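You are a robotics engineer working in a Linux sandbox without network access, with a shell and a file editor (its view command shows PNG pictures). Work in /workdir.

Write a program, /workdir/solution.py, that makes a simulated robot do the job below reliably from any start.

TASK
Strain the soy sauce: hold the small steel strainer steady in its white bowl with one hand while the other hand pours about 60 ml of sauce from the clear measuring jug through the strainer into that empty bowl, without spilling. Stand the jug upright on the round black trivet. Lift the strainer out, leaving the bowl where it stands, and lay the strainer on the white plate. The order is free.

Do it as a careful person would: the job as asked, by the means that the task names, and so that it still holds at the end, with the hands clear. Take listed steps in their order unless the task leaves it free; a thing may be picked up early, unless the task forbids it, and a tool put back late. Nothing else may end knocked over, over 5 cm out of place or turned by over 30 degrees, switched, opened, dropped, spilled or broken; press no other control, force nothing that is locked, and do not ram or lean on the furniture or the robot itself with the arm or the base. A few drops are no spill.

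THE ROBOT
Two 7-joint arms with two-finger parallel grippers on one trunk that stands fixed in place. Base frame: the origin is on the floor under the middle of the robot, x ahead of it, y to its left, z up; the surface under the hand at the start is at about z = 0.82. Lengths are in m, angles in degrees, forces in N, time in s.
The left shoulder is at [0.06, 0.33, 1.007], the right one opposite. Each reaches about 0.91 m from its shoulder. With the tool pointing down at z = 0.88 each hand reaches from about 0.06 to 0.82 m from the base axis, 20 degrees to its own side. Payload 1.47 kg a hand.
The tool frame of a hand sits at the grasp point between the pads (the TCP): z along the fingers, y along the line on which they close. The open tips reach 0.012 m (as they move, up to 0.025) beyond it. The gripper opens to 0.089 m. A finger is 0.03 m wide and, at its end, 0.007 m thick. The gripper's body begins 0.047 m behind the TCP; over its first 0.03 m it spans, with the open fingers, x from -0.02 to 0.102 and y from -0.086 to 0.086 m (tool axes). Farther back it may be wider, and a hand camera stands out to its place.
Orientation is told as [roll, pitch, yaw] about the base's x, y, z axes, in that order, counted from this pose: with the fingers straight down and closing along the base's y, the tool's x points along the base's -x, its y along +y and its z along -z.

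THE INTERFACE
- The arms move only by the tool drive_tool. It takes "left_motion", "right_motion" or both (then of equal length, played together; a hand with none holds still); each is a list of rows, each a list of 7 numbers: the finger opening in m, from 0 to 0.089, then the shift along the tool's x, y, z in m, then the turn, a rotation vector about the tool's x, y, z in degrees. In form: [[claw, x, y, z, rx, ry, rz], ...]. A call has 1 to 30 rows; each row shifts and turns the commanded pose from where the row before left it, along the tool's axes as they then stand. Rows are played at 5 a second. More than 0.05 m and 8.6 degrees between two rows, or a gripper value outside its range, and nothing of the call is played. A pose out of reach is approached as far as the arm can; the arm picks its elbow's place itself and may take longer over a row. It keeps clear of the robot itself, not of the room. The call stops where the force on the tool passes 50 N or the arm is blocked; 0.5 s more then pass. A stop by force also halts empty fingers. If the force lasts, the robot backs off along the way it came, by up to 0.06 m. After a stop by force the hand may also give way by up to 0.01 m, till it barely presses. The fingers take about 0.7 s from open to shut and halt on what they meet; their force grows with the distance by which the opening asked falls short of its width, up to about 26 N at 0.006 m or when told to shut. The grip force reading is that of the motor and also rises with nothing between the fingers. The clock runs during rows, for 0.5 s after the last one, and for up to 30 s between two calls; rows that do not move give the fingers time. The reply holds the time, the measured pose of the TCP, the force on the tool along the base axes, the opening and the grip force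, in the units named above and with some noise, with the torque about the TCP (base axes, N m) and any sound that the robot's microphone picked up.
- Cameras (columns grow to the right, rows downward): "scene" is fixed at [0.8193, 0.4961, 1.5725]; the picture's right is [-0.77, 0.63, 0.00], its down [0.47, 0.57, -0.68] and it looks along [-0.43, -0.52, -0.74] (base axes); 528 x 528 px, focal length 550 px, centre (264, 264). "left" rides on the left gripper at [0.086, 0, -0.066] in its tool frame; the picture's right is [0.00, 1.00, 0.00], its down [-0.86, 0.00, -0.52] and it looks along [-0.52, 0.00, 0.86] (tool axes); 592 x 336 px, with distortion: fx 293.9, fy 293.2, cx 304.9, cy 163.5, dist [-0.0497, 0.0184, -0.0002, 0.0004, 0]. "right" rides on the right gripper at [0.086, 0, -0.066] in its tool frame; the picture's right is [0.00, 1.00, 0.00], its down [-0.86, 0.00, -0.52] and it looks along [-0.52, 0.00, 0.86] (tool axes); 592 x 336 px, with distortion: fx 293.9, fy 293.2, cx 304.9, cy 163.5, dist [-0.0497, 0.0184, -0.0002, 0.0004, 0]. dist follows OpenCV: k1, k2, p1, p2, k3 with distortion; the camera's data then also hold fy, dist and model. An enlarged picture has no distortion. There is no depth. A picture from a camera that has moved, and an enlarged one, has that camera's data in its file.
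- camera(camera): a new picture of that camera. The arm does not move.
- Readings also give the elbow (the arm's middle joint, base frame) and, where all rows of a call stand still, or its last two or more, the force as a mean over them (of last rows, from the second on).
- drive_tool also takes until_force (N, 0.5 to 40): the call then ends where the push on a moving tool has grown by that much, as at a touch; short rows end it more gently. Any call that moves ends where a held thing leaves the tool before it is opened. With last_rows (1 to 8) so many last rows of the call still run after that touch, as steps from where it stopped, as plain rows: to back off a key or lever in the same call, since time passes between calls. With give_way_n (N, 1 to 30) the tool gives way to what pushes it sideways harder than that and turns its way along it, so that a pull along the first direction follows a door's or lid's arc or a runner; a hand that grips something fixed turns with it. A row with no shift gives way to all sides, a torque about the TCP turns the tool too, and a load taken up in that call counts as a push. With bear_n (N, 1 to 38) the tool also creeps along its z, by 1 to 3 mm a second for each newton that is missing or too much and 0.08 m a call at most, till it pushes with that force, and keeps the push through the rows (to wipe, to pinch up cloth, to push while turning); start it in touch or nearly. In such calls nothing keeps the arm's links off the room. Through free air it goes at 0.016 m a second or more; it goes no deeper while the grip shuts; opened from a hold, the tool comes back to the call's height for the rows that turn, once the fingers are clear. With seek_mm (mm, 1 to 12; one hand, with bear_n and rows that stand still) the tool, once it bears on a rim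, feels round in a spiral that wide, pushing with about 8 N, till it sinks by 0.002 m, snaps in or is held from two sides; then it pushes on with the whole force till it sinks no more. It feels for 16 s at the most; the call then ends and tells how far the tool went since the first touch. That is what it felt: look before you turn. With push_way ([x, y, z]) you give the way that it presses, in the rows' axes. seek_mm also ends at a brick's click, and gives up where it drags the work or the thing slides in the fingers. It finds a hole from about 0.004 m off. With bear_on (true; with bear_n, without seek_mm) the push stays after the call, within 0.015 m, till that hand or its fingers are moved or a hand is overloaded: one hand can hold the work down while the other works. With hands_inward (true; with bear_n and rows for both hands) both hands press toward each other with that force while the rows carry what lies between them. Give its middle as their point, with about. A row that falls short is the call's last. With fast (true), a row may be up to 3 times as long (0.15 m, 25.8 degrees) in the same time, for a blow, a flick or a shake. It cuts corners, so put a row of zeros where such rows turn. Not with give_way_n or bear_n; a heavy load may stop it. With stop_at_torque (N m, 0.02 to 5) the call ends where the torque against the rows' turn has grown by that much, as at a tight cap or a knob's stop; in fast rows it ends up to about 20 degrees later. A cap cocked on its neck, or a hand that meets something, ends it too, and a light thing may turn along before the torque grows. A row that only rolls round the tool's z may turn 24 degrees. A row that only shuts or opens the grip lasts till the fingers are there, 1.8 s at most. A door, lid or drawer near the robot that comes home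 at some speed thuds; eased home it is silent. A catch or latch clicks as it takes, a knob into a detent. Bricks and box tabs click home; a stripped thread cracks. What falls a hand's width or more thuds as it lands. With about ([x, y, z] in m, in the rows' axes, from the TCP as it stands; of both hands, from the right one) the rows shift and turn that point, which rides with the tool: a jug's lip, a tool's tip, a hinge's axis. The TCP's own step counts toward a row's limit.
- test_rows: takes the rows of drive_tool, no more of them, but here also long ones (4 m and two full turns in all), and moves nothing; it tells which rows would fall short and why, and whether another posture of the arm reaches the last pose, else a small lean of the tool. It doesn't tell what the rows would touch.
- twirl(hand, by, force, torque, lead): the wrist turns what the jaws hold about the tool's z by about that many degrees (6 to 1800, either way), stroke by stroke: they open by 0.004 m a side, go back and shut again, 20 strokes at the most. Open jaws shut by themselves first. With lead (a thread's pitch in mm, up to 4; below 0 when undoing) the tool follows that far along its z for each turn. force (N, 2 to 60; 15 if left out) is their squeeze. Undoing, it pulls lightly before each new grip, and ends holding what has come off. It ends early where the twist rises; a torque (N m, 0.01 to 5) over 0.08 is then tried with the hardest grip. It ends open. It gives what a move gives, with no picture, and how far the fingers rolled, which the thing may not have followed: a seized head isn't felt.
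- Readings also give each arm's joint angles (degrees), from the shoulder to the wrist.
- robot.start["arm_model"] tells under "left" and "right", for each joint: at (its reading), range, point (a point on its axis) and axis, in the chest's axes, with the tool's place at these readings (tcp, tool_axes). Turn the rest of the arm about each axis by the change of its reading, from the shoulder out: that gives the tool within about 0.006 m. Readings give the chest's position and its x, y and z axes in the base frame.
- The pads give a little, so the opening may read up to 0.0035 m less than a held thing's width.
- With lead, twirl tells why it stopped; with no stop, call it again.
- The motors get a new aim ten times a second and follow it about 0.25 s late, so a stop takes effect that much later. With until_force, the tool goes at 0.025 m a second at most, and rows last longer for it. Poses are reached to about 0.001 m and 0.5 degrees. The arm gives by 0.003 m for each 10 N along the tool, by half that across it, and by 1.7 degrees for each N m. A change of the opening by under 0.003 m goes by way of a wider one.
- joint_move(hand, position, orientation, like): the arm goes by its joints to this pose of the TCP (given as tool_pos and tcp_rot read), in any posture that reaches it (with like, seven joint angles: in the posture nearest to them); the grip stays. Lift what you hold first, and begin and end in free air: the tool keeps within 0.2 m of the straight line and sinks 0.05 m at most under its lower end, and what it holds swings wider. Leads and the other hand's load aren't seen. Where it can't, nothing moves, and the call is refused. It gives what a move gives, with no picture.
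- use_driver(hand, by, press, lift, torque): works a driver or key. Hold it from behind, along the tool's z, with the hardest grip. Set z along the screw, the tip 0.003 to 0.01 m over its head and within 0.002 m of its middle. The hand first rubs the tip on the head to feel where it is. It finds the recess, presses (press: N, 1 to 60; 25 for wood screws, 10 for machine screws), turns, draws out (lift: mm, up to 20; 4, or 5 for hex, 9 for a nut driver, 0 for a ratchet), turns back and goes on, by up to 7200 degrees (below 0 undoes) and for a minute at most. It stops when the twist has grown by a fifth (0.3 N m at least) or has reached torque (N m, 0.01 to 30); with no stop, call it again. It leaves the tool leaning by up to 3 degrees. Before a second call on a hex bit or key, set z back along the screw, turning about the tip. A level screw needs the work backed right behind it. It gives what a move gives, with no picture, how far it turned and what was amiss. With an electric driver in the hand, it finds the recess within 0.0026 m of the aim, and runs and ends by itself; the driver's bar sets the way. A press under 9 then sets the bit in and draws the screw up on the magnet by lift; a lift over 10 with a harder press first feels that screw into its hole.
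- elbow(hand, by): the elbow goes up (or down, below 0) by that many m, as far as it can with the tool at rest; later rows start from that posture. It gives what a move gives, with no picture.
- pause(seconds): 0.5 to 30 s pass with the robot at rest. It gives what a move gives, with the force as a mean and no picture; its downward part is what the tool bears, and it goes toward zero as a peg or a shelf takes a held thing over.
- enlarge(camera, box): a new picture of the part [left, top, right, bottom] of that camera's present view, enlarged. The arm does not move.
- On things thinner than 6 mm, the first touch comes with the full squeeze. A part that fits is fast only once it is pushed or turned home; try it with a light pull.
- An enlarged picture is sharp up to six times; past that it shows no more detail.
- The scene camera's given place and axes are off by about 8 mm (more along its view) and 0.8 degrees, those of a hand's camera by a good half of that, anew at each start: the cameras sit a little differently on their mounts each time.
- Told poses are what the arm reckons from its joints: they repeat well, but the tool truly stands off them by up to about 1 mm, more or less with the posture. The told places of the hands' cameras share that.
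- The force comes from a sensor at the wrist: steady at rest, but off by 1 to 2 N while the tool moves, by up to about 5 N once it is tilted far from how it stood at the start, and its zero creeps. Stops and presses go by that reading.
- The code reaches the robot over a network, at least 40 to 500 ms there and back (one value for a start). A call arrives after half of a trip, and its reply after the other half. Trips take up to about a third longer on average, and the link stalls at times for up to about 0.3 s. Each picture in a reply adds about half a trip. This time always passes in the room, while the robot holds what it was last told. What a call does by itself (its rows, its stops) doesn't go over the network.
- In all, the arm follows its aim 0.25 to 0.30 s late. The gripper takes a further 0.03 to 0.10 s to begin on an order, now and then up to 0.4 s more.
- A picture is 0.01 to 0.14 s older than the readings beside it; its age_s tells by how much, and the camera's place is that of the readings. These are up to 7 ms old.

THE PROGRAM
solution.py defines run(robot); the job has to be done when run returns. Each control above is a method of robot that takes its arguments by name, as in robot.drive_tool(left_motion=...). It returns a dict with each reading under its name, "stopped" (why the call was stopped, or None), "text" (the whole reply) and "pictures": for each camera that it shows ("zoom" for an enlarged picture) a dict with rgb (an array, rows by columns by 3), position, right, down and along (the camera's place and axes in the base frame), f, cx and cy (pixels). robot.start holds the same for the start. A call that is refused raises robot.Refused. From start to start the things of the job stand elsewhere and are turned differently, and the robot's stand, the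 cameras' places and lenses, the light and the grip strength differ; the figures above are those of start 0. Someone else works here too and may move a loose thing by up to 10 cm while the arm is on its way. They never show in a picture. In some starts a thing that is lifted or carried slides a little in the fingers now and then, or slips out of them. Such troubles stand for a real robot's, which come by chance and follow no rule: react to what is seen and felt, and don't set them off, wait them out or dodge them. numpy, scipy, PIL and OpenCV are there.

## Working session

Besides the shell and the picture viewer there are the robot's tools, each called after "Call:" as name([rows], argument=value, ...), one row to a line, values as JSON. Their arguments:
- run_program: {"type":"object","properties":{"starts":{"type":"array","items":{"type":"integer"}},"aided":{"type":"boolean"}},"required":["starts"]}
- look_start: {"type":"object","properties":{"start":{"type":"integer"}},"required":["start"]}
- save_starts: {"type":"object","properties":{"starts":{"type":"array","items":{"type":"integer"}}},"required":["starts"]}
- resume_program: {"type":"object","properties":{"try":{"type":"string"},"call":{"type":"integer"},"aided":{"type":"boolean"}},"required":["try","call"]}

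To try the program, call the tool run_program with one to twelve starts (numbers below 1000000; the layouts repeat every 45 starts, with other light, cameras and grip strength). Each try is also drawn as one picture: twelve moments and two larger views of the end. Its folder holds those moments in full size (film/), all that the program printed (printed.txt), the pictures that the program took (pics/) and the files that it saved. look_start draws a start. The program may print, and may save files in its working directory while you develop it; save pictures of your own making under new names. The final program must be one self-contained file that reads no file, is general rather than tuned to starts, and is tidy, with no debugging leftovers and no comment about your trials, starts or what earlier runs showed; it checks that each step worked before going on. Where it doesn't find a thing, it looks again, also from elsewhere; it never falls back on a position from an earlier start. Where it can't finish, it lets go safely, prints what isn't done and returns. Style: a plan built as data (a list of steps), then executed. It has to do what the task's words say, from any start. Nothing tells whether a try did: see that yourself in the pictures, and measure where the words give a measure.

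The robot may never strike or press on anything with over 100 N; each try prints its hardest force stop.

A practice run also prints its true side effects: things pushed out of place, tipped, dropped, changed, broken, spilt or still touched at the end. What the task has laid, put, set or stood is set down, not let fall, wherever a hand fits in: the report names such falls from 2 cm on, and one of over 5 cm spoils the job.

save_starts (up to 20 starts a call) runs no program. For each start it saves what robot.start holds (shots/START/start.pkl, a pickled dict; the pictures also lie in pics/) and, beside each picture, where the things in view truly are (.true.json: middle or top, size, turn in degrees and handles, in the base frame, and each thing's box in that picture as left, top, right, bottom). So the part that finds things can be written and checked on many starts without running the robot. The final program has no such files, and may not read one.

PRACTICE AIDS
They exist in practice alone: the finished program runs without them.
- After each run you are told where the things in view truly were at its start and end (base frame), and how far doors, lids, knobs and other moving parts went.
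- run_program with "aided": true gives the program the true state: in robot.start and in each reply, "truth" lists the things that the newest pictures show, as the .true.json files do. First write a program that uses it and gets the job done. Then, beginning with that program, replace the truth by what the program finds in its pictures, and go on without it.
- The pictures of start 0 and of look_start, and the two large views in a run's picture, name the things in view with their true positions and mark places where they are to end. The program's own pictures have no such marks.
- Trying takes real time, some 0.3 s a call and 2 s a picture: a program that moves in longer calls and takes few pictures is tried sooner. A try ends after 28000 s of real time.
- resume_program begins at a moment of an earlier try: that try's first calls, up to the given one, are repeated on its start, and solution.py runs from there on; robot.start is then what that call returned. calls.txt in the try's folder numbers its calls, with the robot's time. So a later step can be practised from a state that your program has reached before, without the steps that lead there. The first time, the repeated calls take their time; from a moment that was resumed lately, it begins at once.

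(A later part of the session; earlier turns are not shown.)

```bash
cd /workdir; cat src/c_*.py src/d_*.py
```

```text
def finger_outlines(opening):
    """Silhouette of the two fingers in the tool frame, the gripper being wide open."""
    edges = [((0.0153, 0.0076, -0.002), (0.0153, 0.0076, 0.010)), ((0.0153, 0.0066, 0.012), (0.0153, 0.003, 0.012)),
             ((0.011, 0, 0.0118), (-0.011, 0, 0.0118)), ((-0.0137, 0, 0.008), (-0.0137, 0, -0.008))]
    return [(((stroke(a, b, 10) + [0, opening / 2, 0]) * [1, side, 1])[::side], DARK)
            for a, b in edges for side in (1, -1)]


def calibrate(picture, tool, opening):
    """How a hand's camera truly sits on its mount, from where it shows the fingers; None if they don't show."""
    view = View(picture)

    def fingers(shift):
        return [(placed(tool, points) - view.told[:3, :3] @ shift, kind) for points, kind in finger_outlines(opening)]

    shift = fit(view, fingers, [0, 0, 0], [0.01, 0.01, 0.015], faint=0.15)
    return pose(shift) if np.mean(support(view, fingers(shift), 0.15, 3.0)) > 0.6 else None


def hide_fingers(view, tool, opening):
    for side in (1, -1):
        for thickness, tip in ((0.010, 0.027 - 0.15 * opening), (0.018, 0.019 - 0.15 * opening), (0.034, -0.016)):
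            view.hide(placed(tool, np.array([[x, side * (opening / 2 + y), z] for x in (-0.016, 0.017)
                                             for y in (-0.001, thickness) for z in (-0.05, tip)])))


# ------------------------------------------------------------------ things

# Each thing is described in its own frame: origin under the middle of its round part, x toward its handle.
JUG_HEIGHT, JUG_RIM, JUG_FOOT, JUG_BAR = 0.145, 0.060, 0.051, 0.0935
JUG_LIP = np.array([-0.073, 0, JUG_HEIGHT])
BASKET_HEIGHT, BASKET_RIM = 0.042, 0.0385
BOARD_TOP, TRIVET_TOP, PLATE_FLOOR, BOWL_FLOOR = TABLE + 0.004, TABLE + 0.018, TABLE + 0.006, TABLE + 0.008


def jug_body():
    return np.vstack([arc(JUG_RIM + 0.004, JUG_HEIGHT), arc(JUG_FOOT + 0.004, 0), JUG_LIP * 1.05]
                     + [[0.103, y, z] for y in (-0.015, 0.015) for z in (0.02, 0.142)])


def jug_outlines(eye):
    """Rim with its spout, and both edges of the handle as they show from `eye`."""
    angles = np.arange(2.5, 360, 5)
    rim = (0.0577 + 0.0133 * np.exp(-((angles - 180) / 16) ** 2))[:, None] * heading(angles) + JUG_HEIGHT * UP
    bend = np.array([0.074, 0, 0.113]) + 0.0198 * heading(np.linspace(80, 10, 8))[:, [0, 2, 1]]
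    spine = np.vstack([stroke([0.062, 0, 0.133], [0.074, 0, 0.133], 6), bend,
                       stroke([0.094, 0, 0.11], [0.092, 0, 0.04], 12)])
    along = np.gradient(spine, axis=0)
    thin = np.cross(along / np.linalg.norm(along, axis=1, keepdims=True), [0, 1, 0])
    normal = np.cross(along, eye - spine)
    wide, deep = 0.011 * normal[:, 1:2], 0.0052 * (normal * thin).sum(1, keepdims=True)
    bulge = (0.011 * wide * [0, 1, 0] + 0.0052 * deep * thin) / np.hypot(wide, deep)
    return [(rim, RIM), (np.vstack([spine + bulge, (spine - bulge)[::-1]]), EDGE)]


def held_jug_outlines(eye):
    """The jug's outlines and the long marks of its scale."""
    marks = [arc(JUG_FOOT + 0.05 * z, z, -111, -95, 10)[::way] for z, way in ((0.0685, 1), (0.0965, -1), (0.123, 1))]
    return jug_outlines(eye) + [(np.vstack(marks), WIRE)]


def standing_jug_outlines(eye, poured=0.0):
    """The jug's outlines and the far shore of the sauce."""
    far = bearing(eye) + 180
    spread = 180 if np.hypot(eye[0], eye[1]) < 0.06 else 90
    return jug_outlines(eye) + [(arc(0.0483, 0.027 - poured / 7700, far - spread, far + spread, 30), DARK)]


def strainer_outlines(eye):
    """Ring of the basket with its hook, and wire loop of the handle."""
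    hook = [stroke([-0.040, y, BASKET_HEIGHT], [-0.052, y / 4, BASKET_HEIGHT], 5) for y in (0.0095, -0.0095)]
    ring = np.vstack([arc(BASKET_RIM, BASKET_HEIGHT, 18, 160, 20), hook[0], hook[1][::-1],
                      arc(BASKET_RIM, BASKET_HEIGHT, 200, 342, 20)])
    reach = np.array([695, 745, 805, 865, 925, 985, 1045, 1105, 1165, 1225, 1285, 1345, 1395, 1435]) * 1e-4
    half = np.array([15, 45, 76, 100, 117, 128, 134, 136, 135, 131, 124, 111, 90, 55]) * 1e-4
    side = np.column_stack([reach, half, np.full(len(reach), BASKET_HEIGHT + 0.001)])
    loop = np.vstack([side, [0.1455, 0, BASKET_HEIGHT + 0.001], side[::-1] * [1, -1, 1]])
    return [(ring, RIM), (np.insert(loop, np.arange(1, len(loop)), (loop[1:] + loop[:-1]) / 2, axis=0), WIRE)]


def trivet_outlines(eye):
    """Its top edge on the far side, its lower edge on the near side."""
    ring = arc(0.0895, 0.0175)
    return [(ring - 0.009 * UP * (ring[:, :2] @ eye[:2] > 0.0895 ** 2)[:, None], DARK)]


@dataclass
class Shape:
    """How a thing looks: rings to find it by, outlines to place it by, and a test of its shades."""

    base: float
    rings: list
    shades: Callable
    enough: float
    outlines: Callable = None
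    turns: bool = False
    faint: float = 0.03
    line: float = 0.003
    slack: float = 0.008

    def seen_from(self, view, place):
        eye = placed(np.linalg.inv(place), view.camera[:3, 3])
        outlines = self.outlines(eye) if self.outlines else [(arc(r, z), kind) for r, z, kind, _ in self.rings]
        return [(placed(place, points), kind) for points, kind in outlines]

    def width(self, view, place):
        return np.clip(self.line * view.focal[0] / np.linalg.norm(place[:3, 3] - view.camera[:3, 3]), 2.5, 12)

    def match(self, view, place, least_in_view=0.25):
        """How well the picture bears out the thing at this place, from 0 to 1."""
        outlines = self.seen_from(view, place)
        if view.sees(trace(view, outlines)[0]).mean() < least_in_view:
            return 0.0
        shares = support(view, outlines, self.faint, self.width(view, place))
        return np.exp(np.mean(np.log(np.maximum(shares, 0.01))))

    def adjust(self, view, move, reach, stiffness=0.0):
        """The pose move(numbers), with numbers within reach of zero, that suits the picture best."""
        start = np.zeros(len(reach))
        return move(fit(view, lambda x: self.seen_from(view, move(x)), start, reach, self.faint,
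                        self.width(view, move(start)), stiffness))

    def refine(self, view, place, shift=0.008):
        """Best place near a given one for the thing standing upright."""
        return self.adjust(view, lambda x: shifted(place, [x[0], x[1], 0]) @ pose(0, turn(z=x[2] * self.turns)),
                           [shift, shift, 750 * shift])

    def facings(self, view, spot):
        """The thing at this spot, turned in the few ways that suit the picture best."""
        if not self.turns:
            return [pose(spot)]
        places, merit = [pose(spot, turn(z=yaw)) for yaw in range(0, 360, 3)], []
        for place in places:
            traced = trace(view, self.seen_from(view, place))
            found = np.log1p(evidence(view, *traced, np.arange(-7.0, 8.0), self.width(view, place)) / self.faint)
            merit.append((found[:, 5:10].max(1) - found.mean(1)).sum())
        peaks = np.flatnonzero(merit == maximum_filter1d(merit, 9, mode="wrap"))
        return [places[k] for k in sorted(peaks, key=lambda k: -merit[k])[:2]]

    def find(self, view, area, base, least_in_view, likely):
        """Place of the thing, within the area or at one of the likely places; None if it doesn't show."""
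        spots = [spot for spot in scan(view, self.rings, base, area, 4)
                 if self.shades(*tones(view, pose(spot), *self.rings[0][:2]))]
        places = [self.refine(view, place, self.slack) for spot in spots[:2] for place in self.facings(view, spot)]
        places.sort(key=lambda place: -self.match(view, place, least_in_view))
        places += [self.refine(view, place, 0.006) for place in places[:1] + likely]
        best = max(places, key=lambda place: self.match(view, place, least_in_view), default=None)
        return best if places and self.match(view, best, least_in_view) >= self.enough else None


JUG = Shape(TABLE, [(0.048, 0.022, DARK, 0.3), (0.058, JUG_HEIGHT, LINE, 0.04)],
            lambda dark, middle, light: dark < 0.17, 0.55, standing_jug_outlines, turns=True, faint=0.015)
HELD_JUG = replace(JUG, outlines=held_jug_outlines, line=0.002)
STRAINER = Shape(BOWL_FLOOR, [(BASKET_RIM, BASKET_HEIGHT, LINE, 0.15), (BASKET_RIM, BASKET_HEIGHT, DARK, 0.15)],
                 lambda dark, middle, light: middle > 0.2, 0.55, strainer_outlines, turns=True, line=0.002, slack=0.02)
BOWL = Shape(BOARD_TOP, [(0.0493, 0.041, LINE, 0.1)], lambda dark, middle, light: middle < 0.8, 0.5, line=0.005)
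PLATE = Shape(TABLE, [(0.0992, 0.0195, LIGHT, 0.2)], lambda dark, middle, light: light > 1.0, 0.65, faint=0.08)
TRIVET = Shape(TABLE, [(0.0895, 0.016, DARK, 0.3)], lambda dark, middle, light: dark > 0.1 and middle < 0.6, 0.6,
               trivet_outlines, faint=0.1)
SHAPES = {"jug": JUG, "strainer": STRAINER, "bowl": BOWL, "plate": PLATE, "trivet": TRIVET}


# ------------------------------------------------------------------- robot

WRIST = np.array([0, 0, -0.25])


class Setback(Exception):
    """Something did not work out; the plan takes stock and may try again."""


def require(condition, complaint):
    if not condition:
        raise Setback(complaint)


class Hand:
    """One arm with its gripper, its camera and what it holds."""

    def __init__(self, cell, side, thing, gape, thickness, retreat):
        self.cell, self.side, self.sign = cell, side, 1 if side == "left" else -1
        self.thing, self.gape, self.thickness, self.retreat = thing, gape, thickness, retreat
        self.shoulder = np.array([0.06, 0.33 * self.sign, 1.007])
        self.goal = self.tool()
        self.claw = min(self.read("opening"), 0.089)
        self.load = None
        picture = cell.reply["pictures"][side]
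        self.mount = calibrate(picture, self.goal, self.read("opening"))
        self.lens = np.linalg.inv(self.goal) @ View(picture).told

    def read(self, name):
        return self.cell.reply[f"{self.side}_{name}"]

    def tool(self):
        return pose(self.read("tool_pos"), turn(*self.read("tcp_rot")) @ TOOL_DOWN)

    def outward(self, point):
        return bearing(point - self.shoulder)

    def follow(self, poses, **options):
        """Play poses as rows; raises a Setback where the arm is stopped or falls short."""
        rows = []
        for before, after in zip([self.goal] + poses, poses):
            step = np.linalg.inv(before) @ after
            spin = Rotation.from_matrix(step[:3, :3]).as_rotvec(degrees=True)
            rows.append([float(value) for value in (self.claw, *step[:3, 3], *spin)])
        for first in range(0, len(rows), 30):
            self.cell.call("drive_tool", **{f"{self.side}_motion": rows[first:first + 30]}, **options)
            if self.cell.reply["stopped"]:
                self.goal = self.tool()
                raise Setback(self.cell.reply["stopped"])
        distance, angle = gap(poses[-1], self.tool())
        self.goal = poses[-1] if distance < 0.003 and angle < 1.2 else self.tool()
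        require(distance < 0.012 and angle < 5, f"the {self.side} arm fell short of its goal")

    def glide(self, path, speed=0.2, spin=40.0, **options):
        """Follow path(0..1), easing in and out, at these top speeds (m/s, degrees/s)."""
        offset = np.linalg.inv(path(0)) @ self.goal

        def joined(u):
            return path(u) @ blend(offset, np.eye(4), u)

        steps = np.array([gap(joined(u), joined(u + 0.05)) for u in np.arange(20) * 0.05])
        count = int(np.ceil(20 * 5 * np.pi / 2 * (steps / [speed, spin]).max())) + 1
        self.follow([joined(0.5 - 0.5 * np.cos(np.pi * (k + 1) / count)) for k in range(count)], **options)

    def move(self, goal, speed=0.2, spin=40.0, **options):
        start = self.goal
        self.glide(lambda u: blend(start, goal, u), speed, spin, **options)

    def shift(self, by, speed=0.2, **options):
        self.move(shifted(self.goal, by), speed, **options)

    def rise(self, height):
        if self.goal[2, 3] < height - 0.005:
            self.shift((height - self.goal[2, 3]) * UP)

    def posture(self, goal):
        """Joint angles, roughly, that reach a pose with the elbow on top, clear of the table and the other arm."""
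        upper, fore = 0.298, 0.351
        wrist = placed(goal, WRIST) - self.shoulder
        span = min(np.linalg.norm(wrist), upper + fore - 0.01)
        lean = 80 - np.degrees(np.arcsin(wrist[2] / span)) - corner(upper, span, fore)
        bend = 203 - corner(upper, fore, span)
        forearm = turn(y=lean + bend, z=bearing(wrist))
        twist, tilt, roll = Rotation.from_matrix(forearm.T @ goal[:3, :3]).as_euler("ZYZ", degrees=True)
        return [-self.sign * bearing(wrist), lean, 0, bend, -self.sign * twist, tilt, -self.sign * wrap(roll + 180)]

    def travel(self, goal):
        """Take the empty hand through free air to a pose."""
        distance, angle = gap(goal, self.goal)
        if distance < 0.002 and angle < 1:
            return
        if distance < 0.06 and angle < 15:
            return self.move(goal)
        angles = Rotation.from_matrix(goal[:3, :3] @ TOOL_DOWN).as_euler("xyz", degrees=True)
        self.cell.call("joint_move", hand=self.side, position=goal[:3, 3].tolist(), orientation=angles.tolist(),
                       like=[float(angle) for angle in self.posture(goal)])
        self.goal = self.tool()
        require(not self.cell.reply["stopped"], self.cell.reply["stopped"])

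    def viewpoint(self, point, distance, slope, azimuth=0.0):
        """The pose in which the camera looks down at a place by `slope`, from this far."""
        axes = aim(azimuth, slope - np.degrees(np.arccos(self.lens[2, 2])))
        return pose(point - axes @ (self.lens[:3, 3] + distance * self.lens[:3, 2]), axes)

    def park(self):
        self.let_go()
        self.travel(self.viewpoint(np.array([0.45, 0.38 * self.sign, TABLE]), 0.48, 85))

    def swing(self, goal):
        """Travel to a pose; the other hand, if it is empty, gets out of the way first."""
        other = self.cell.right if self is self.cell.left else self.cell.left
        if other.load is None:
            other.park()
        self.travel(goal)

    def watch(self, *viewpoint):
        self.let_go()
        self.swing(self.viewpoint(*viewpoint))
        return self.look()

    def look(self):
        picture = self.cell.call("camera", camera=self.side)["pictures"][self.side]
        if self.mount is None and self.read("opening") > 0.085:
            self.mount = calibrate(picture, self.tool(), self.read("opening"))
        view = self.view_of(picture)
        hide_fingers(view, self.tool_in(view), self.read("opening"))
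        return view

    def tool_in(self, view):
        """Where the tool stood for this view."""
        return view.told @ np.linalg.inv(self.lens)

    def enlarge(self, box):
        return self.view_of(self.cell.call("enlarge", camera=self.side, box=box)["pictures"]["zoom"])

    def view_of(self, picture):
        return View(picture, np.eye(4) if self.mount is None else self.mount)

    def grip(self, opening):
        self.claw = opening
        self.follow([self.goal])
        return self.read("opening")

    def take(self, place):
        """Shut the fingers on this hand's thing, which stands at `place`."""
        self.grip(0)
        require(self.holds(), f"the fingers missed the {self.thing}")
        self.load = np.linalg.inv(self.goal) @ place

    def holds(self):
        return self.claw == 0 and self.thickness[0] < self.read("opening") < self.thickness[1]

    def held(self):
        return self.goal @ self.load

    def regard(self, shape, view):
        """Pose of the held thing in a view; it may have slid along the pads or tipped about them."""
        tool = self.tool_in(view)
        fits = []
        for slide, tip in product((0, -0.008, 0.008, -0.016), (0, -7, 7, -14, 14, -22)):
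            start = pose([slide, 0, 0], turn(y=tip)) @ self.load
            place = shape.adjust(view, lambda x: tool @ pose(x[:3], turn(*x[3:])) @ start,
                                 [0.006, 0.002, 0.006, 3, 4, 3], 0.03)
            fits.append((shape.match(view, place) - 5 * abs(slide) - 0.005 * abs(tip), place))
            if fits[-1][0] >= shape.enough:
                break
        merit, place = max(fits, key=lambda found: found[0])
        require(merit > 0.25, f"the {self.thing} does not show in the fingers")
        return place

    def carry(self, path, speed, spin, **options):
        """Take what the hand holds along path(0..1)."""
        grasp = np.linalg.inv(self.load)
        self.glide(lambda u: path(u) @ grasp, speed, spin, **options)
        require(self.holds(), f"the {self.thing} has left the fingers")

    def bring(self, place, speed, spin=20.0, **options):
        start = self.held()
        self.carry(lambda u: blend(start, place, u), speed, spin, **options)

    def upthrust(self):
        self.cell.call("pause", seconds=0.6)
        return self.read("ft_force")[2]

    def lower(self, depth, push):
        """Go down by at most `depth`, till what lies below pushes back with `push`; False if nothing does."""
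        free, floor = self.upthrust(), self.goal[2, 3] - depth
        for _ in range(5):
            with suppress(Setback):
                self.shift((floor - self.goal[2, 3]) * UP, 0.012, until_force=push + 2)
            if self.upthrust() - free > push:
                return True
            if self.goal[2, 3] < floor + 0.002:
                break
        return False

    def let_go(self):
        """Open the fingers and draw them back from what they held."""
        if self.load is not None:
            self.cell.note(self.thing, self.held())
            self.load = None
        if self.claw == 0:
            self.grip(self.gape)
        if self.goal[2, 3] < 1.0 and self.retreat:
            self.move(self.goal @ pose([0, 0, -self.retreat]), 0.08)
        self.rise(1.07)


WHOLE_TABLE = [(0.15, 1.0), (-0.7, 0.6)]
# Where to look for things: the hand, the place on the table, the camera's distance and its slope.
OVERVIEW = ("left", (0.45, 0.14), 0.50, 85)
LOOKOUTS = [("right", (0.45, -0.38), 0.48, 85), ("left", (0.68, 0.12), 0.45, 72), OVERVIEW,
            ("left", (0.55, 0.34), 0.45, 78), ("left", (0.45, 0.0), 0.42, 88), ("right", (0.70, 0.0), 0.42, 65),
            ("right", (0.45, -0.15), 0.42, 85)]


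def around(point, reach):
    return [(point[0] - reach, point[0] + reach), (point[1] - reach, point[1] + reach)]


class Cell:
    """The robot, and what it knows of the table."""

    def __init__(self, robot):
        self.robot, self.reply = robot, robot.start
        self.left = Hand(self, "left", "jug", gape=0.03, thickness=(0.006, 0.015), retreat=0.05)
        self.right = Hand(self, "right", "strainer", gape=0.055, thickness=(0.02, 0.034), retreat=0.0)
        self.places = dict.fromkeys(SHAPES)
        self.poured = 0.0

    def call(self, name, **arguments):
        try:
            self.reply = {**self.reply, **getattr(self.robot, name)(**arguments)}
        except self.robot.Refused as refusal:
            raise Setback(str(refusal)) from refusal
        return self.reply

    def shape(self, name):
        if name == "jug":
            return replace(JUG, outlines=lambda eye: standing_jug_outlines(eye, self.poured))
        return SHAPES[name]

    def standing(self, name, spot, yaw=0.0):
        """Pose of a thing that stands upright at this spot, on whatever lies there."""
        trivet = self.places["trivet"]
        raised = name == "jug" and trivet is not None and apart(spot, trivet[:3, 3]) < 0.06
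        return pose(at_height(spot, TRIVET_TOP if raised else SHAPES[name].base), turn(z=yaw))

    def note(self, name, place):
        self.places[name] = self.standing(name, place[:3, 3], bearing(place[:3, 0]))

    def spot(self, name, view, near, reach=0.14, least_in_view=0.5):
        """Look for a thing in a view, within reach of a place, and note it if it is there."""
        likely = [place for place in [self.places[name]] if place is not None and apart(place[:3, 3], near) < reach]
        place = self.shape(name).find(view, around(near, reach), self.standing(name, near)[2, 3], least_in_view, likely)
        if place is not None:
            self.note(name, place)
        return place is not None

    def find(self, name, view, least_in_view=0.5):
        """Place of a thing that should be in this view; if it isn't, it counts as lost."""
        if not self.spot(name, view, self.places[name][:3, 3], least_in_view=least_in_view):
            self.places[name] = None
            raise Setback(f"the {name} is not where it was")
        return self.places[name]

    def confirm(self, name, view):
        """Exact place of a thing, from a view close by."""
        shape = self.shape(name)
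        place = shape.refine(view, self.places[name], 0.005)
        require(shape.match(view, place) >= 0.8 * shape.enough, f"the {name} does not show where it was")
        self.places[name] = place
        return place

    def look_out(self, side, point, distance, slope):
        return getattr(self, side).watch(at_height(point, TABLE), distance, slope)

    def search(self, names):
        """Look down on the table with the free hands till these things are found."""
        for side, point, distance, slope in LOOKOUTS:
            lost = [name for name in names if self.places[name] is None]
            if lost and getattr(self, side).load is None:
                view = self.look_out(side, point, distance, slope)
                for name in lost:
                    self.spot(name, view, point, 0.27, 0.6)

    def where(self, name):
        """Known place of a thing, searched for if it is lost; the hand that steadies the strainer is freed for that."""
        if self.places[name] is None and self.left.load is not None:
            self.right.let_go()
        self.search([name])
        require(self.places[name] is not None, f"the {name} was not found")
        return self.places[name]
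```

```bash
cd /workdir; cat src/e_*.py src/f_*.py dev/log.py
```

```text
# ------------------------------------------------------------------ the jug

PINCH = np.array([0.087, 0, 0.122])
JUG_GRASP = pose([JUG_BAR, 0, 0.101], aim(-90, 12)) @ pose([0, 0, -0.012])
HOVER = 0.022
WRIST_RANGE = 155


def clearances(view, jug):
    """A function that tells how far places on the table lie from anything in the view but the jug."""
    view.hide(placed(jug, jug_body() * [1.15, 1.15, 1]))
    step = 0.004
    grid = ground_grid(WHOLE_TABLE, step) + TABLE * UP
    pixels = view.project(grid)
    slope = np.hypot(*np.gradient(cv2.GaussianBlur(view.grey, (0, 0), 1.0)))
    hidden = view.sample(cv2.dilate(view.hidden, np.ones((11, 11), np.uint8)), pixels, order=0) > 0
    edges = (view.sample(slope, pixels) > 0.04) & view.sees(pixels) & ~hidden
    distance = cv2.distanceTransform((~edges).astype(np.uint8), cv2.DIST_L2, 5) * step
    return lambda points: view.sample(distance, (points - grid[0, 0])[..., 1::-1] / step + 0.5)


def awkwardness(cell, jug):
    """How far the jug stands from where the left hand can take it from the side; 0 where it can."""
    grasp = jug @ JUG_GRASP
    wrist = placed(grasp, WRIST)
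    span = apart(wrist, cell.left.shoulder)
    bend = wrap(bearing(grasp[:3, 2]) - cell.left.outward(wrist) - 90)
    faults = [0.29 - span, span - 0.55, 0.15 - wrist[0], (abs(bend) - 50) / 200,
              cell.places["bowl"][1, 3] + 0.08 - jug[1, 3], (abs(wrap(bearing(jug[:3, 0]) - 130)) - 35) / 200]
    return np.maximum(faults, 0).sum()


def best_stand(cell, jug, clearance):
    """Where to slide and turn the jug: handy, with room around it, and by a free way."""
    def cost(place):
        way = stroke(jug[:3, 3], place[:3, 3], 12)
        cramped = max(0, 0.12 - clearance(way)[-1]) + 5 * max(0, min(0.065, clearance(way)[0]) - clearance(way).min())
        return awkwardness(cell, place) + cramped + 0.05 * apart(way[0], way[-1]) + 1e-4 * abs(bearing(place[:3, 0]) - 150)

    spots = ground_grid([(0.3, 0.6), (0.0, 0.4)], 0.015).reshape(-1, 3) + TABLE * UP
    spots = [jug[:3, 3]] + ([] if jug[2, 3] > TABLE + 0.01 else list(spots))
    return min((pose(spot, turn(z=yaw)) for spot in spots for yaw in (130, 140, 150, 160)), key=cost)


def sight_jug(cell):
    """Place of the jug, from close above it."""
    for _ in range(2):
        guess = cell.where("jug")[:3, 3]
        jug = cell.find("jug", cell.left.watch(guess + [-0.015, 0, JUG_HEIGHT], 0.22, 88))
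        if apart(guess, jug[:3, 3]) < 0.03:
            break
    return jug


def slide_jug(cell, jug, goal):
    """Pinch the handle from above, slide the jug over the table and turn it as far as the wrist allows."""
    hand = cell.left
    yaw = bearing(jug[:3, 0])
    first, last = (hand.outward(placed(place, PINCH)) for place in (jug, goal))
    options = [(first + wrap(yaw + flip - first), wrap(bearing(goal[:3, 0]) - yaw) + lap)
               for flip in (0, 180) for lap in (-360, 0, 360) if abs(wrap(yaw + flip - first)) < WRIST_RANGE]
    azimuth, angle = min(options, key=lambda option: max(abs(option[0] - first), abs(sum(option) - last)))
    angle = np.clip(azimuth + angle, last - WRIST_RANGE, last + WRIST_RANGE) - azimuth
    pinch = np.linalg.inv(jug) @ pose(placed(jug, PINCH), aim(azimuth, 90))
    hand.swing(shifted(jug @ pinch, 0.1 * UP))
    hand.grip(0.05)
    jug = cell.confirm("jug", hand.look())
    hand.move(shifted(jug @ pinch, 0.05 * UP))
    hand.move(jug @ pinch, 0.05, until_force=8)
    try:
        require(0.017 < hand.grip(0) < 0.027, "the fingers missed the jug's handle")
        way = goal[:3, 3] - jug[:3, 3]
        hand.glide(lambda u: shifted(jug, u * way + 0.002 * UP) @ pinch, 0.08)
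        hand.glide(lambda u: shifted(jug, way + 0.002 * UP) @ pose(0, turn(z=u * angle)) @ pinch, 0.08)
        hand.shift(-0.002 * UP)
    finally:
        cell.note("jug", hand.goal @ np.linalg.inv(pinch))
        hand.grip(0.05)
    hand.shift(0.13 * UP)
    return cell.confirm("jug", hand.look())


def regard_jug(hand):
    """Note how the jug sits in the fingers, which show through it."""
    view = hand.look()
    view.hidden[:] = 0
    hand.load = np.linalg.inv(hand.tool_in(view)) @ hand.regard(HELD_JUG, view)


def upright_jug(hand, spot):
    """The jug over this spot, turned the way that suits the arm."""
    return pose(spot, turn(z=max(100, 122 + hand.outward(spot))))


def take_jug(cell):
    """Grip the jug's handle from the side, after sliding the jug to where the hand can do that."""
    hand = cell.left
    if hand.load is not None:
        return
    cell.right.park()
    for name in ("bowl", "trivet", "jug"):
        cell.where(name)
    overview = cell.look_out(*OVERVIEW)
    jug = sight_jug(cell)
    clearance = clearances(overview, jug)
    goal = best_stand(cell, jug, clearance)
    for _ in range(2):
        if gap(jug, goal)[0] > 0.02 or gap(jug, goal)[1] > 12 and awkwardness(cell, jug) > 0:
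            jug = slide_jug(cell, jug, goal)
    ready = JUG_GRASP @ pose([0, 0, -0.06])
    hand.swing(shifted(jug @ ready, 0.16 * UP))
    hand.claw = hand.gape
    hand.shift(-0.06 * UP)
    cell.confirm("jug", hand.look())
    hand.move(jug @ ready, 0.1)
    jug = cell.confirm("jug", hand.look())
    hand.move(jug @ JUG_GRASP, 0.04, until_force=8)
    hand.take(jug)


def hover_jug(cell):
    """Hold the jug upright just over the trivet."""
    hand = cell.left
    hover = upright_jug(hand, at_height(cell.where("trivet")[:3, 3], TRIVET_TOP + HOVER))
    if apart(hand.held()[:3, 3], hover[:3, 3]) > 0.08 or hand.held()[2, 3] < hover[2, 3] - 0.01:
        hand.bring(shifted(hand.held(), (hover[2, 3] - hand.held()[2, 3]) * UP), 0.04)
        regard_jug(hand)
        hand.bring(pose(at_height(hand.held()[:3, 3], hover[2, 3]), turn(z=bearing(hand.held()[:3, 0]))), 0.04)
    hand.bring(hover, 0.1)


def trivet_below(cell):
    """Whether the right hand's camera shows the trivet's dark disc where it should be, beside the jug's foot."""
    view = cell.right.look()
    view.hide(placed(cell.left.held(), jug_body()))
    inner, outer = (view.project(placed(cell.places["trivet"], arc(r, z))) for r, z in ((0.079, 0.018), (0.106, 0.008)))
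    darker = (view.sample(view.grey, outer) - view.sample(view.grey, inner) > 0.2)[view.sees(inner) & view.sees(outer)]
    return len(darker) > 12 and darker.mean() > 0.9


def stand_jug(cell):
    hand = cell.left
    if not trivet_below(cell):
        cell.places["trivet"] = None
        hover_jug(cell)
    regard_jug(hand)
    goal = upright_jug(hand, at_height(cell.places["trivet"][:3, 3], TRIVET_TOP))
    hand.bring(shifted(goal, 0.01 * UP), 0.03)
    if not hand.lower(0.018, 1.5):
        hand.bring(shifted(goal, HOVER * UP), 0.04)
        cell.places["trivet"] = None
        raise Setback("the jug did not come to rest on the trivet")
    hand.let_go()


def jug_stands(cell):
    """Whether the jug is seen standing with its whole foot on the trivet."""
    if cell.left.load is not None or apart(cell.where("jug")[:3, 3], cell.where("trivet")[:3, 3]) > 0.06:
        return False
    view = cell.left.watch(cell.places["jug"][:3, 3] + 0.06 * UP, 0.36, 70, 10)
    return apart(cell.find("trivet", view)[:3, 3], cell.find("jug", view)[:3, 3]) < 0.033


# ------------------------------------------------------------- the strainer

STRAINER_GRASP = pose([0.1145, 0, BASKET_HEIGHT + 0.002], aim(180, 22)) @ pose([0, 0, -0.01])


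def sight_strainer(cell):
    """Place of the strainer, seen from over its handle: where it was left, in the bowl, or on its way to the plate."""
    def guesses():
        if cell.places["strainer"] is not None:
            yield cell.places["strainer"]
        bowl, plate = (cell.where(name)[:3, 3] for name in ("bowl", "plate"))
        for share in (0, 1, 0.6, 0.3):
            facing = 180 + share * plate_azimuth(cell.right, plate)
            yield cell.standing("strainer", bowl + share * (plate - bowl), facing)

    for guess in guesses():
        cell.right.swing(guess @ pose([0.145, 0, 0.21], aim(180, 30)))
        view = cell.right.look()
        if cell.spot("strainer", view, guess[:3, 3]):
            for name in ("bowl", "plate"):
                cell.spot(name, view, cell.places["strainer"][:3, 3], 0.06)
            return cell.places["strainer"]
    raise Setback("the strainer was not found")


def take_strainer(cell):
    """Grip the wire handle of the strainer from behind."""
    hand = cell.right
    if hand.load is not None:
        return
    strainer = sight_strainer(cell)
    hand.claw = hand.gape
    hand.move(shifted(strainer @ STRAINER_GRASP @ pose([0, 0, -0.02]), 0.04 * UP))
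    strainer = cell.confirm("strainer", hand.look())
    hand.move(strainer @ STRAINER_GRASP, 0.05, until_force=8)
    hand.take(strainer)


def plate_azimuth(hand, plate):
    """The way for the hand to point when it lays the strainer on the plate."""
    def strain(azimuth):
        wrist = plate - 0.32 * heading(azimuth)
        return (abs(apart(wrist, hand.shoulder) - 0.43) + 2 * max(0, 0.17 - wrist[0])
                + (not 50 < hand.outward(wrist) - azimuth < 155))

    return min(range(-115, 21, 5), key=strain)


def sight_plate(cell):
    """Place of the plate, seen past the strainer that hangs over it, or else from farther back."""
    hand = cell.right
    if not cell.spot("plate", hand.look(), cell.places["plate"][:3, 3], least_in_view=0.3):
        hand.move(shifted(hand.goal @ pose([0, 0, -0.04]), 0.09 * UP), 0.1)
        cell.find("plate", hand.look(), 0.3)
    return cell.places["plate"][:3, 3]


def lay_strainer(cell):
    """Lift the strainer out, let it drain, and lay it on the plate."""
    hand = cell.right
    plate = cell.where("plate")[:3, 3]

    def over(spot, height):
        azimuth = plate_azimuth(hand, spot)
        return pose(at_height(spot + 0.027 * heading(azimuth), height), turn(z=azimuth + 180))

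    height = BOWL_FLOOR + 0.052
    hand.bring(shifted(hand.held(), (height - hand.held()[2, 3]) * UP), 0.04)
    cell.call("pause", seconds=2)
    droop = 1.4 * max(0, height - hand.regard(STRAINER, hand.look())[2, 3])
    hand.shift(droop * UP, 0.04)
    hand.bring(blend(hand.held(), over(plate, height + droop), 0.4), 0.15, 30)
    for _ in range(3):
        hand.bring(over(plate, PLATE_FLOOR + 0.035 + droop), 0.15, 30)
        before, plate = plate, sight_plate(cell)
        if apart(before, plate) < 0.02:
            break
    hand.bring(over(plate, PLATE_FLOOR - 0.001), 0.04)
    hand.let_go()


def strainer_lies(cell):
    """Whether the strainer is seen lying on the plate."""
    if cell.right.load is not None:
        return False
    strainer = sight_strainer(cell)
    return apart(strainer[:3, 3], cell.where("plate")[:3, 3]) < 0.05


# ------------------------------------------------------------------ pouring

WANTED = 60.0
# The far wall of the basket from its mesh up: radius, height, and the ml in the bowl when the sauce stands there.
WALL = np.array([[0.020, 0.0035, 9], [0.0245, 0.0045, 15], [0.0285, 0.009, 33], [0.0300, 0.0153, 64],
                 [0.0340, 0.030, 140]])


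class Gauge:
    """Reads how much is in the bowl from how high the sauce stands in the basket, seen by the hand that holds it."""

    def __init__(self, hand):
        self.hand = hand
        view = hand.look()
        basket = hand.regard(STRAINER, view)
        middle = view.project(placed(basket, BASKET_HEIGHT * UP))
        left, top = (int(value) for value in np.clip(middle - [110, 68], 0, view.size - [220, 125]))
        self.box = [left, top, left + 220, top + 125]
        ring = replace(STRAINER, outlines=lambda eye: strainer_outlines(eye)[:1])
        self.basket = ring.adjust(hand.enlarge(self.box), lambda x: shifted(basket, x), [0.002] * 3, 0.02)
        self.marks = np.arange(WALL[0, 2], WALL[-1, 2])
        radii, heights = (np.interp(self.marks, WALL[:, 2], WALL[:, k]) for k in (0, 1))
        self.points = placed(self.basket, np.array([arc(r, z, 135, 225, 21) for r, z in zip(radii, heights)]))

    def read(self):
        view = self.hand.enlarge(self.box)
        pixels = view.project(self.points)
        red, blue = (np.log(view.sample(view.rgb[..., k], pixels) + 8) for k in (0, 2))
        dim, brown = (shade - np.median(shade[-30:], 0) for shade in (-blue, red - blue))
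        wet = ((dim > 0.4) & (brown > 0.15)).mean(1) > np.where(self.marks < WALL[1, 2], 0.2, 0.5)
        return self.marks[wet].max() if wet.any() else 0.0


def tilted(hand, basket, angle):
    """The jug tipped by this angle: its lip comes over the basket, and its foot stays clear of the trivet."""
    ring = placed(basket, BASKET_HEIGHT * UP)
    onset = min(1, angle / 55)
    yaw = 90 + (1 - onset) * (bearing(upright_jug(hand, ring + [0, 0.15, 0])[:3, 0]) - 90)
    drop = -(turn(y=-angle) @ ([-JUG_FOOT, 0, 0] - JUG_LIP))[2]
    lip = at_height(ring, max(ring[2] + 0.022, TRIVET_TOP + HOVER + drop))
    return pose(lip + (0.006 + 0.07 * (1 - onset) ** 2) * heading(yaw), turn(y=-angle, z=yaw)) @ pose(-JUG_LIP)


def lean(place):
    return np.degrees(np.arccos(min(1, place[2, 2])))


def pour(cell):
    """Tip the jug little by little till the gauge shows the wanted amount."""
    hand, gauge = cell.left, Gauge(cell.right)
    require(apart(gauge.basket[:3, 3], cell.where("bowl")[:3, 3]) < 0.022, "the strainer does not sit in the bowl")

    def tip(goal, spin):
        start = lean(hand.held())
        hand.carry(lambda u: tilted(hand, gauge.basket, start + u * (goal - start)), 0.15, spin)

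    regard_jug(hand)
    hand.bring(tilted(hand, gauge.basket, 0), 0.08)
    try:
        tip(52, 20)
        regard_jug(hand)
        tip(56, 8)
        while (level := gauge.read()) < WANTED - 5:
            require(lean(hand.held()) < 76, "no more sauce comes")
            require(cell.right.holds(), "the strainer has left the fingers")
            tip(lean(hand.held()) + (np.clip((WANTED - 10 - level) / 40, 0.15, 0.8) if level else 1.3), 5)
    finally:
        if hand.holds():
            tip(max(0, lean(hand.held()) - 12), 20)
            cell.call("pause", seconds=1)
            tip(0, 20)
        cell.poured = gauge.read()


# ----------------------------------------------------------------- the plan

@dataclass
class Step:
    """A goal, the actions that lead to it, and the test of whether it has been reached."""

    goal: str
    actions: list
    reached: Callable


LANDMARKS = ["plate", "bowl", "trivet", "jug"]
PLAN = [
    Step("find the things on the table", [lambda cell: cell.search(LANDMARKS)],
         lambda cell: all(cell.places[name] is not None for name in LANDMARKS)),
    Step("pour about 60 ml through the strainer", [take_jug, hover_jug, take_strainer, pour],
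         lambda cell: cell.poured > WANTED - 8),
    Step("stand the jug on the trivet", [take_jug, hover_jug, stand_jug], jug_stands),
    Step("lay the strainer on the plate", [take_strainer, lay_strainer], strainer_lies),
]
TRIES = 4


def take_stock(cell):
    """After a setback, a hand that holds nothing draws back."""
    for hand in (cell.right, cell.left):
        if hand.load is None or not hand.holds():
            with suppress(Setback):
                hand.let_go()


def put_down(hand):
    """Set down what a hand still holds, and leave the hand clear."""
    with suppress(Setback):
        if hand.load is not None:
            held = hand.held()
            hand.bring(pose(held[:3, 3], turn(z=bearing(held[:3, 0]))), 0.05)
            hand.lower(held[2, 3] - TABLE + 0.003, 1.5)
    with suppress(Setback):
        hand.let_go()


def attempt(cell, step):
    for tries in range(TRIES + 1):
        try:
            if step.reached(cell):
                return True
            if tries < TRIES:
                for action in step.actions:
                    action(cell)
        except Setback as setback:
            print(f"{step.goal}: {setback}")
            take_stock(cell)
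    for hand in (cell.left, cell.right):
        put_down(hand)
    return False


def run(robot):
    cell = Cell(robot)
    undone = [step.goal for step in PLAN if not attempt(cell, step)]
    print(f"About {cell.poured:.0f} ml are in the bowl.")
    for goal in undone:
        print(f"Not done: {goal}.")


# ---- dev logging
import pickle, inspect, time as _time
np.set_printoptions(precision=4, suppress=True, linewidth=200)
import builtins
def print(*a):
    with open('log.txt', 'a') as f: builtins.print(*a, file=f)
    if inspect.currentframe().f_back.f_code.co_name in ('attempt', 'run'): builtins.print(*a)
_T = {}; _N = [0, 0]; _C = [None]
def _note(r):
    t = r.get('truth') or []
    if isinstance(t, dict): t = t.get('things', t)
    for x in t: _T[x['name']] = x
def _places():
    o = {}; T = _T
    if 'measuring jug' in T: J = T['measuring jug']; o['jug'] = (np.array([*J['centre'][:2], J['foot_top_z'][0]]) - 0.0135 * heading(J['yaw']), J['yaw'])
    if 'steel strainer' in T: S = T['steel strainer']; o['strainer'] = (at_height(S['centre'], S['foot_top_z'][0]) - 0.0452 * heading(S['yaw']), S['yaw'])
    if 'small bowl' in T: o['bowl'] = (at_height(T['small bowl']['centre'], BOARD_TOP), 0)
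    if 'side plate' in T: o['plate'] = (at_height(T['side plate']['centre'], TABLE), 0)
    if 'trivet' in T: o['trivet'] = (at_height(T['trivet'].get('top', T['trivet'].get('centre')), TABLE), 0)
    return o
def _who():
    fr = []; f = inspect.currentframe()
    while f:
        if f.f_globals is globals() and not f.f_code.co_name.startswith(('_', '<')): fr.append(f.f_code.co_name)
        f = f.f_back
    skip = ('call', 'follow', 'glide', 'move', 'look', 'attempt', 'run', 'carry', 'watch')
    return '.'.join([n for n in fr[::-1] if n not in skip])
_call = Cell.call
def _logged(self, name, **kw):
    _C[0] = self
    if not _N[0]: _note(self.robot.start)
    _N[0] += 1
    try: r = _call(self, name, **kw)
    except Setback as e:
        print(_N[0], name, 'REFUSED', e, kw if name == 'joint_move' else ''); raise
    if name in ('camera', 'enlarge'):
        _note(r); cam = kw['camera']; pic = r['pictures'][cam if name == 'camera' else 'zoom']; h = getattr(self, cam, None)
        tag = '%03d_%s_%s' % (_N[0], cam[0], _who())
        pickle.dump(dict(pic=pic, cam=cam, state={k: v for k, v in r.items() if k != 'pictures'}, T=dict(_T), mount=h and h.mount, load=h and h.load, lens=h and h.lens, places=dict(self.places)), open(tag + '.pkl', 'wb'))
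        cv2.imwrite(tag + '.png', np.ascontiguousarray(pic['rgb'][:, :, ::-1])); print(tag)
    else:
        h = kw.get('hand') or ('right' if 'right_motion' in kw else 'left')
        print('%3d   %s t=%.1f %s[%s] %s' % (_N[0], h[0], r['t'], name[:5], len(kw.get(h + '_motion', [])), _who()), np.array(r[h + '_tool_pos']), np.round(r[h + '_joint angles']).astype(int), 'elb %.2f' % r[h + '_elbow'][2], 'F', r[h + '_ft_force'], 'M', r[h + '_moment'], r[h + '_opening'], r['stopped'] or '', '' if 'sound' not in r['text'].lower() and 'hear' not in r['text'].lower() else r['text'][-200:])
    return r
Cell.call = _logged
def _name(sh): return [k for k, v in SHAPES.items() if v.rings is sh.rings][0]
def _err(sh, p):
    t = _places().get(_name(sh))
    return '%s yaw %.1f lean %.1f' % (p[:3, 3], bearing(p[:3, 0]), lean(p)) + ('' if t is None else ' err mm %s yaw %.1f' % (((p[:3, 3] - t[0]) * 1000).round(1), wrap(bearing(p[:3, 0]) - t[1]) * sh.turns))
_match = Shape.match
def _m(self, view, place, *a):
    m = _match(self, view, place, *a)
    if inspect.currentframe().f_back.f_code.co_name != '<lambda>': print('        match', _name(self), '%.2f' % m, _err(self, place))
    return m
Shape.match = _m
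_read = Gauge.read
def _r(self):
    v = _read(self); print('        GAUGE', v, 'lean %.2f' % (lean(_C[0].left.held()) if _C[0].left.load is not None else -1)); return v
Gauge.read = _r
_best = best_stand
def best_stand(cell, jug, clearance):
    g = _best(cell, jug, clearance); print('        best stand', g[:3, 3], bearing(g[:3, 0]), 'awk', awkwardness(cell, jug), awkwardness(cell, g), 'clear', clearance(stroke(jug[:3, 3], g[:3, 3], 12))); return g

_regard = Hand.regard
def _rg(self, shape, view):
    p = _regard(self, shape, view); nom = np.linalg.inv(JUG_GRASP if self.side == 'left' else STRAINER_GRASP); D = np.linalg.inv(self.tool_in(view)) @ p @ np.linalg.inv(nom)
    print('        INHAND', self.thing, (D[:3, 3] * 1000).round(1), Rotation.from_matrix(D[:3, :3]).as_euler('xyz', degrees=True).round(1)); return p
Hand.regard = _rg
_pour = pour
def _weigh(cell):
    w = [cell.left.upthrust() for _ in range(3)]; print('        WEIGHT', w, np.mean(w))
def _dev_pour(cell):
    g = Gauge(cell.right); regard_jug(cell.left); p = tilted(cell.left, g.basket, 0) @ np.linalg.inv(cell.left.load)
    cell.left.move(p, 0.08); _weigh(cell)
    _pour(cell)
    cell.left.move(p, 0.08); _weigh(cell)
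def after_view(cell):
    h = cell.left; h.move(shifted(cell.places['jug'] @ JUG_GRASP @ pose([0, 0, -0.06]), 0.0 * UP), 0.1); cell.call('pause', seconds=1); h.look(); h.let_go()
PLAN[1].actions[-1] = _dev_pour
PLAN[2].actions.append(after_view)
```

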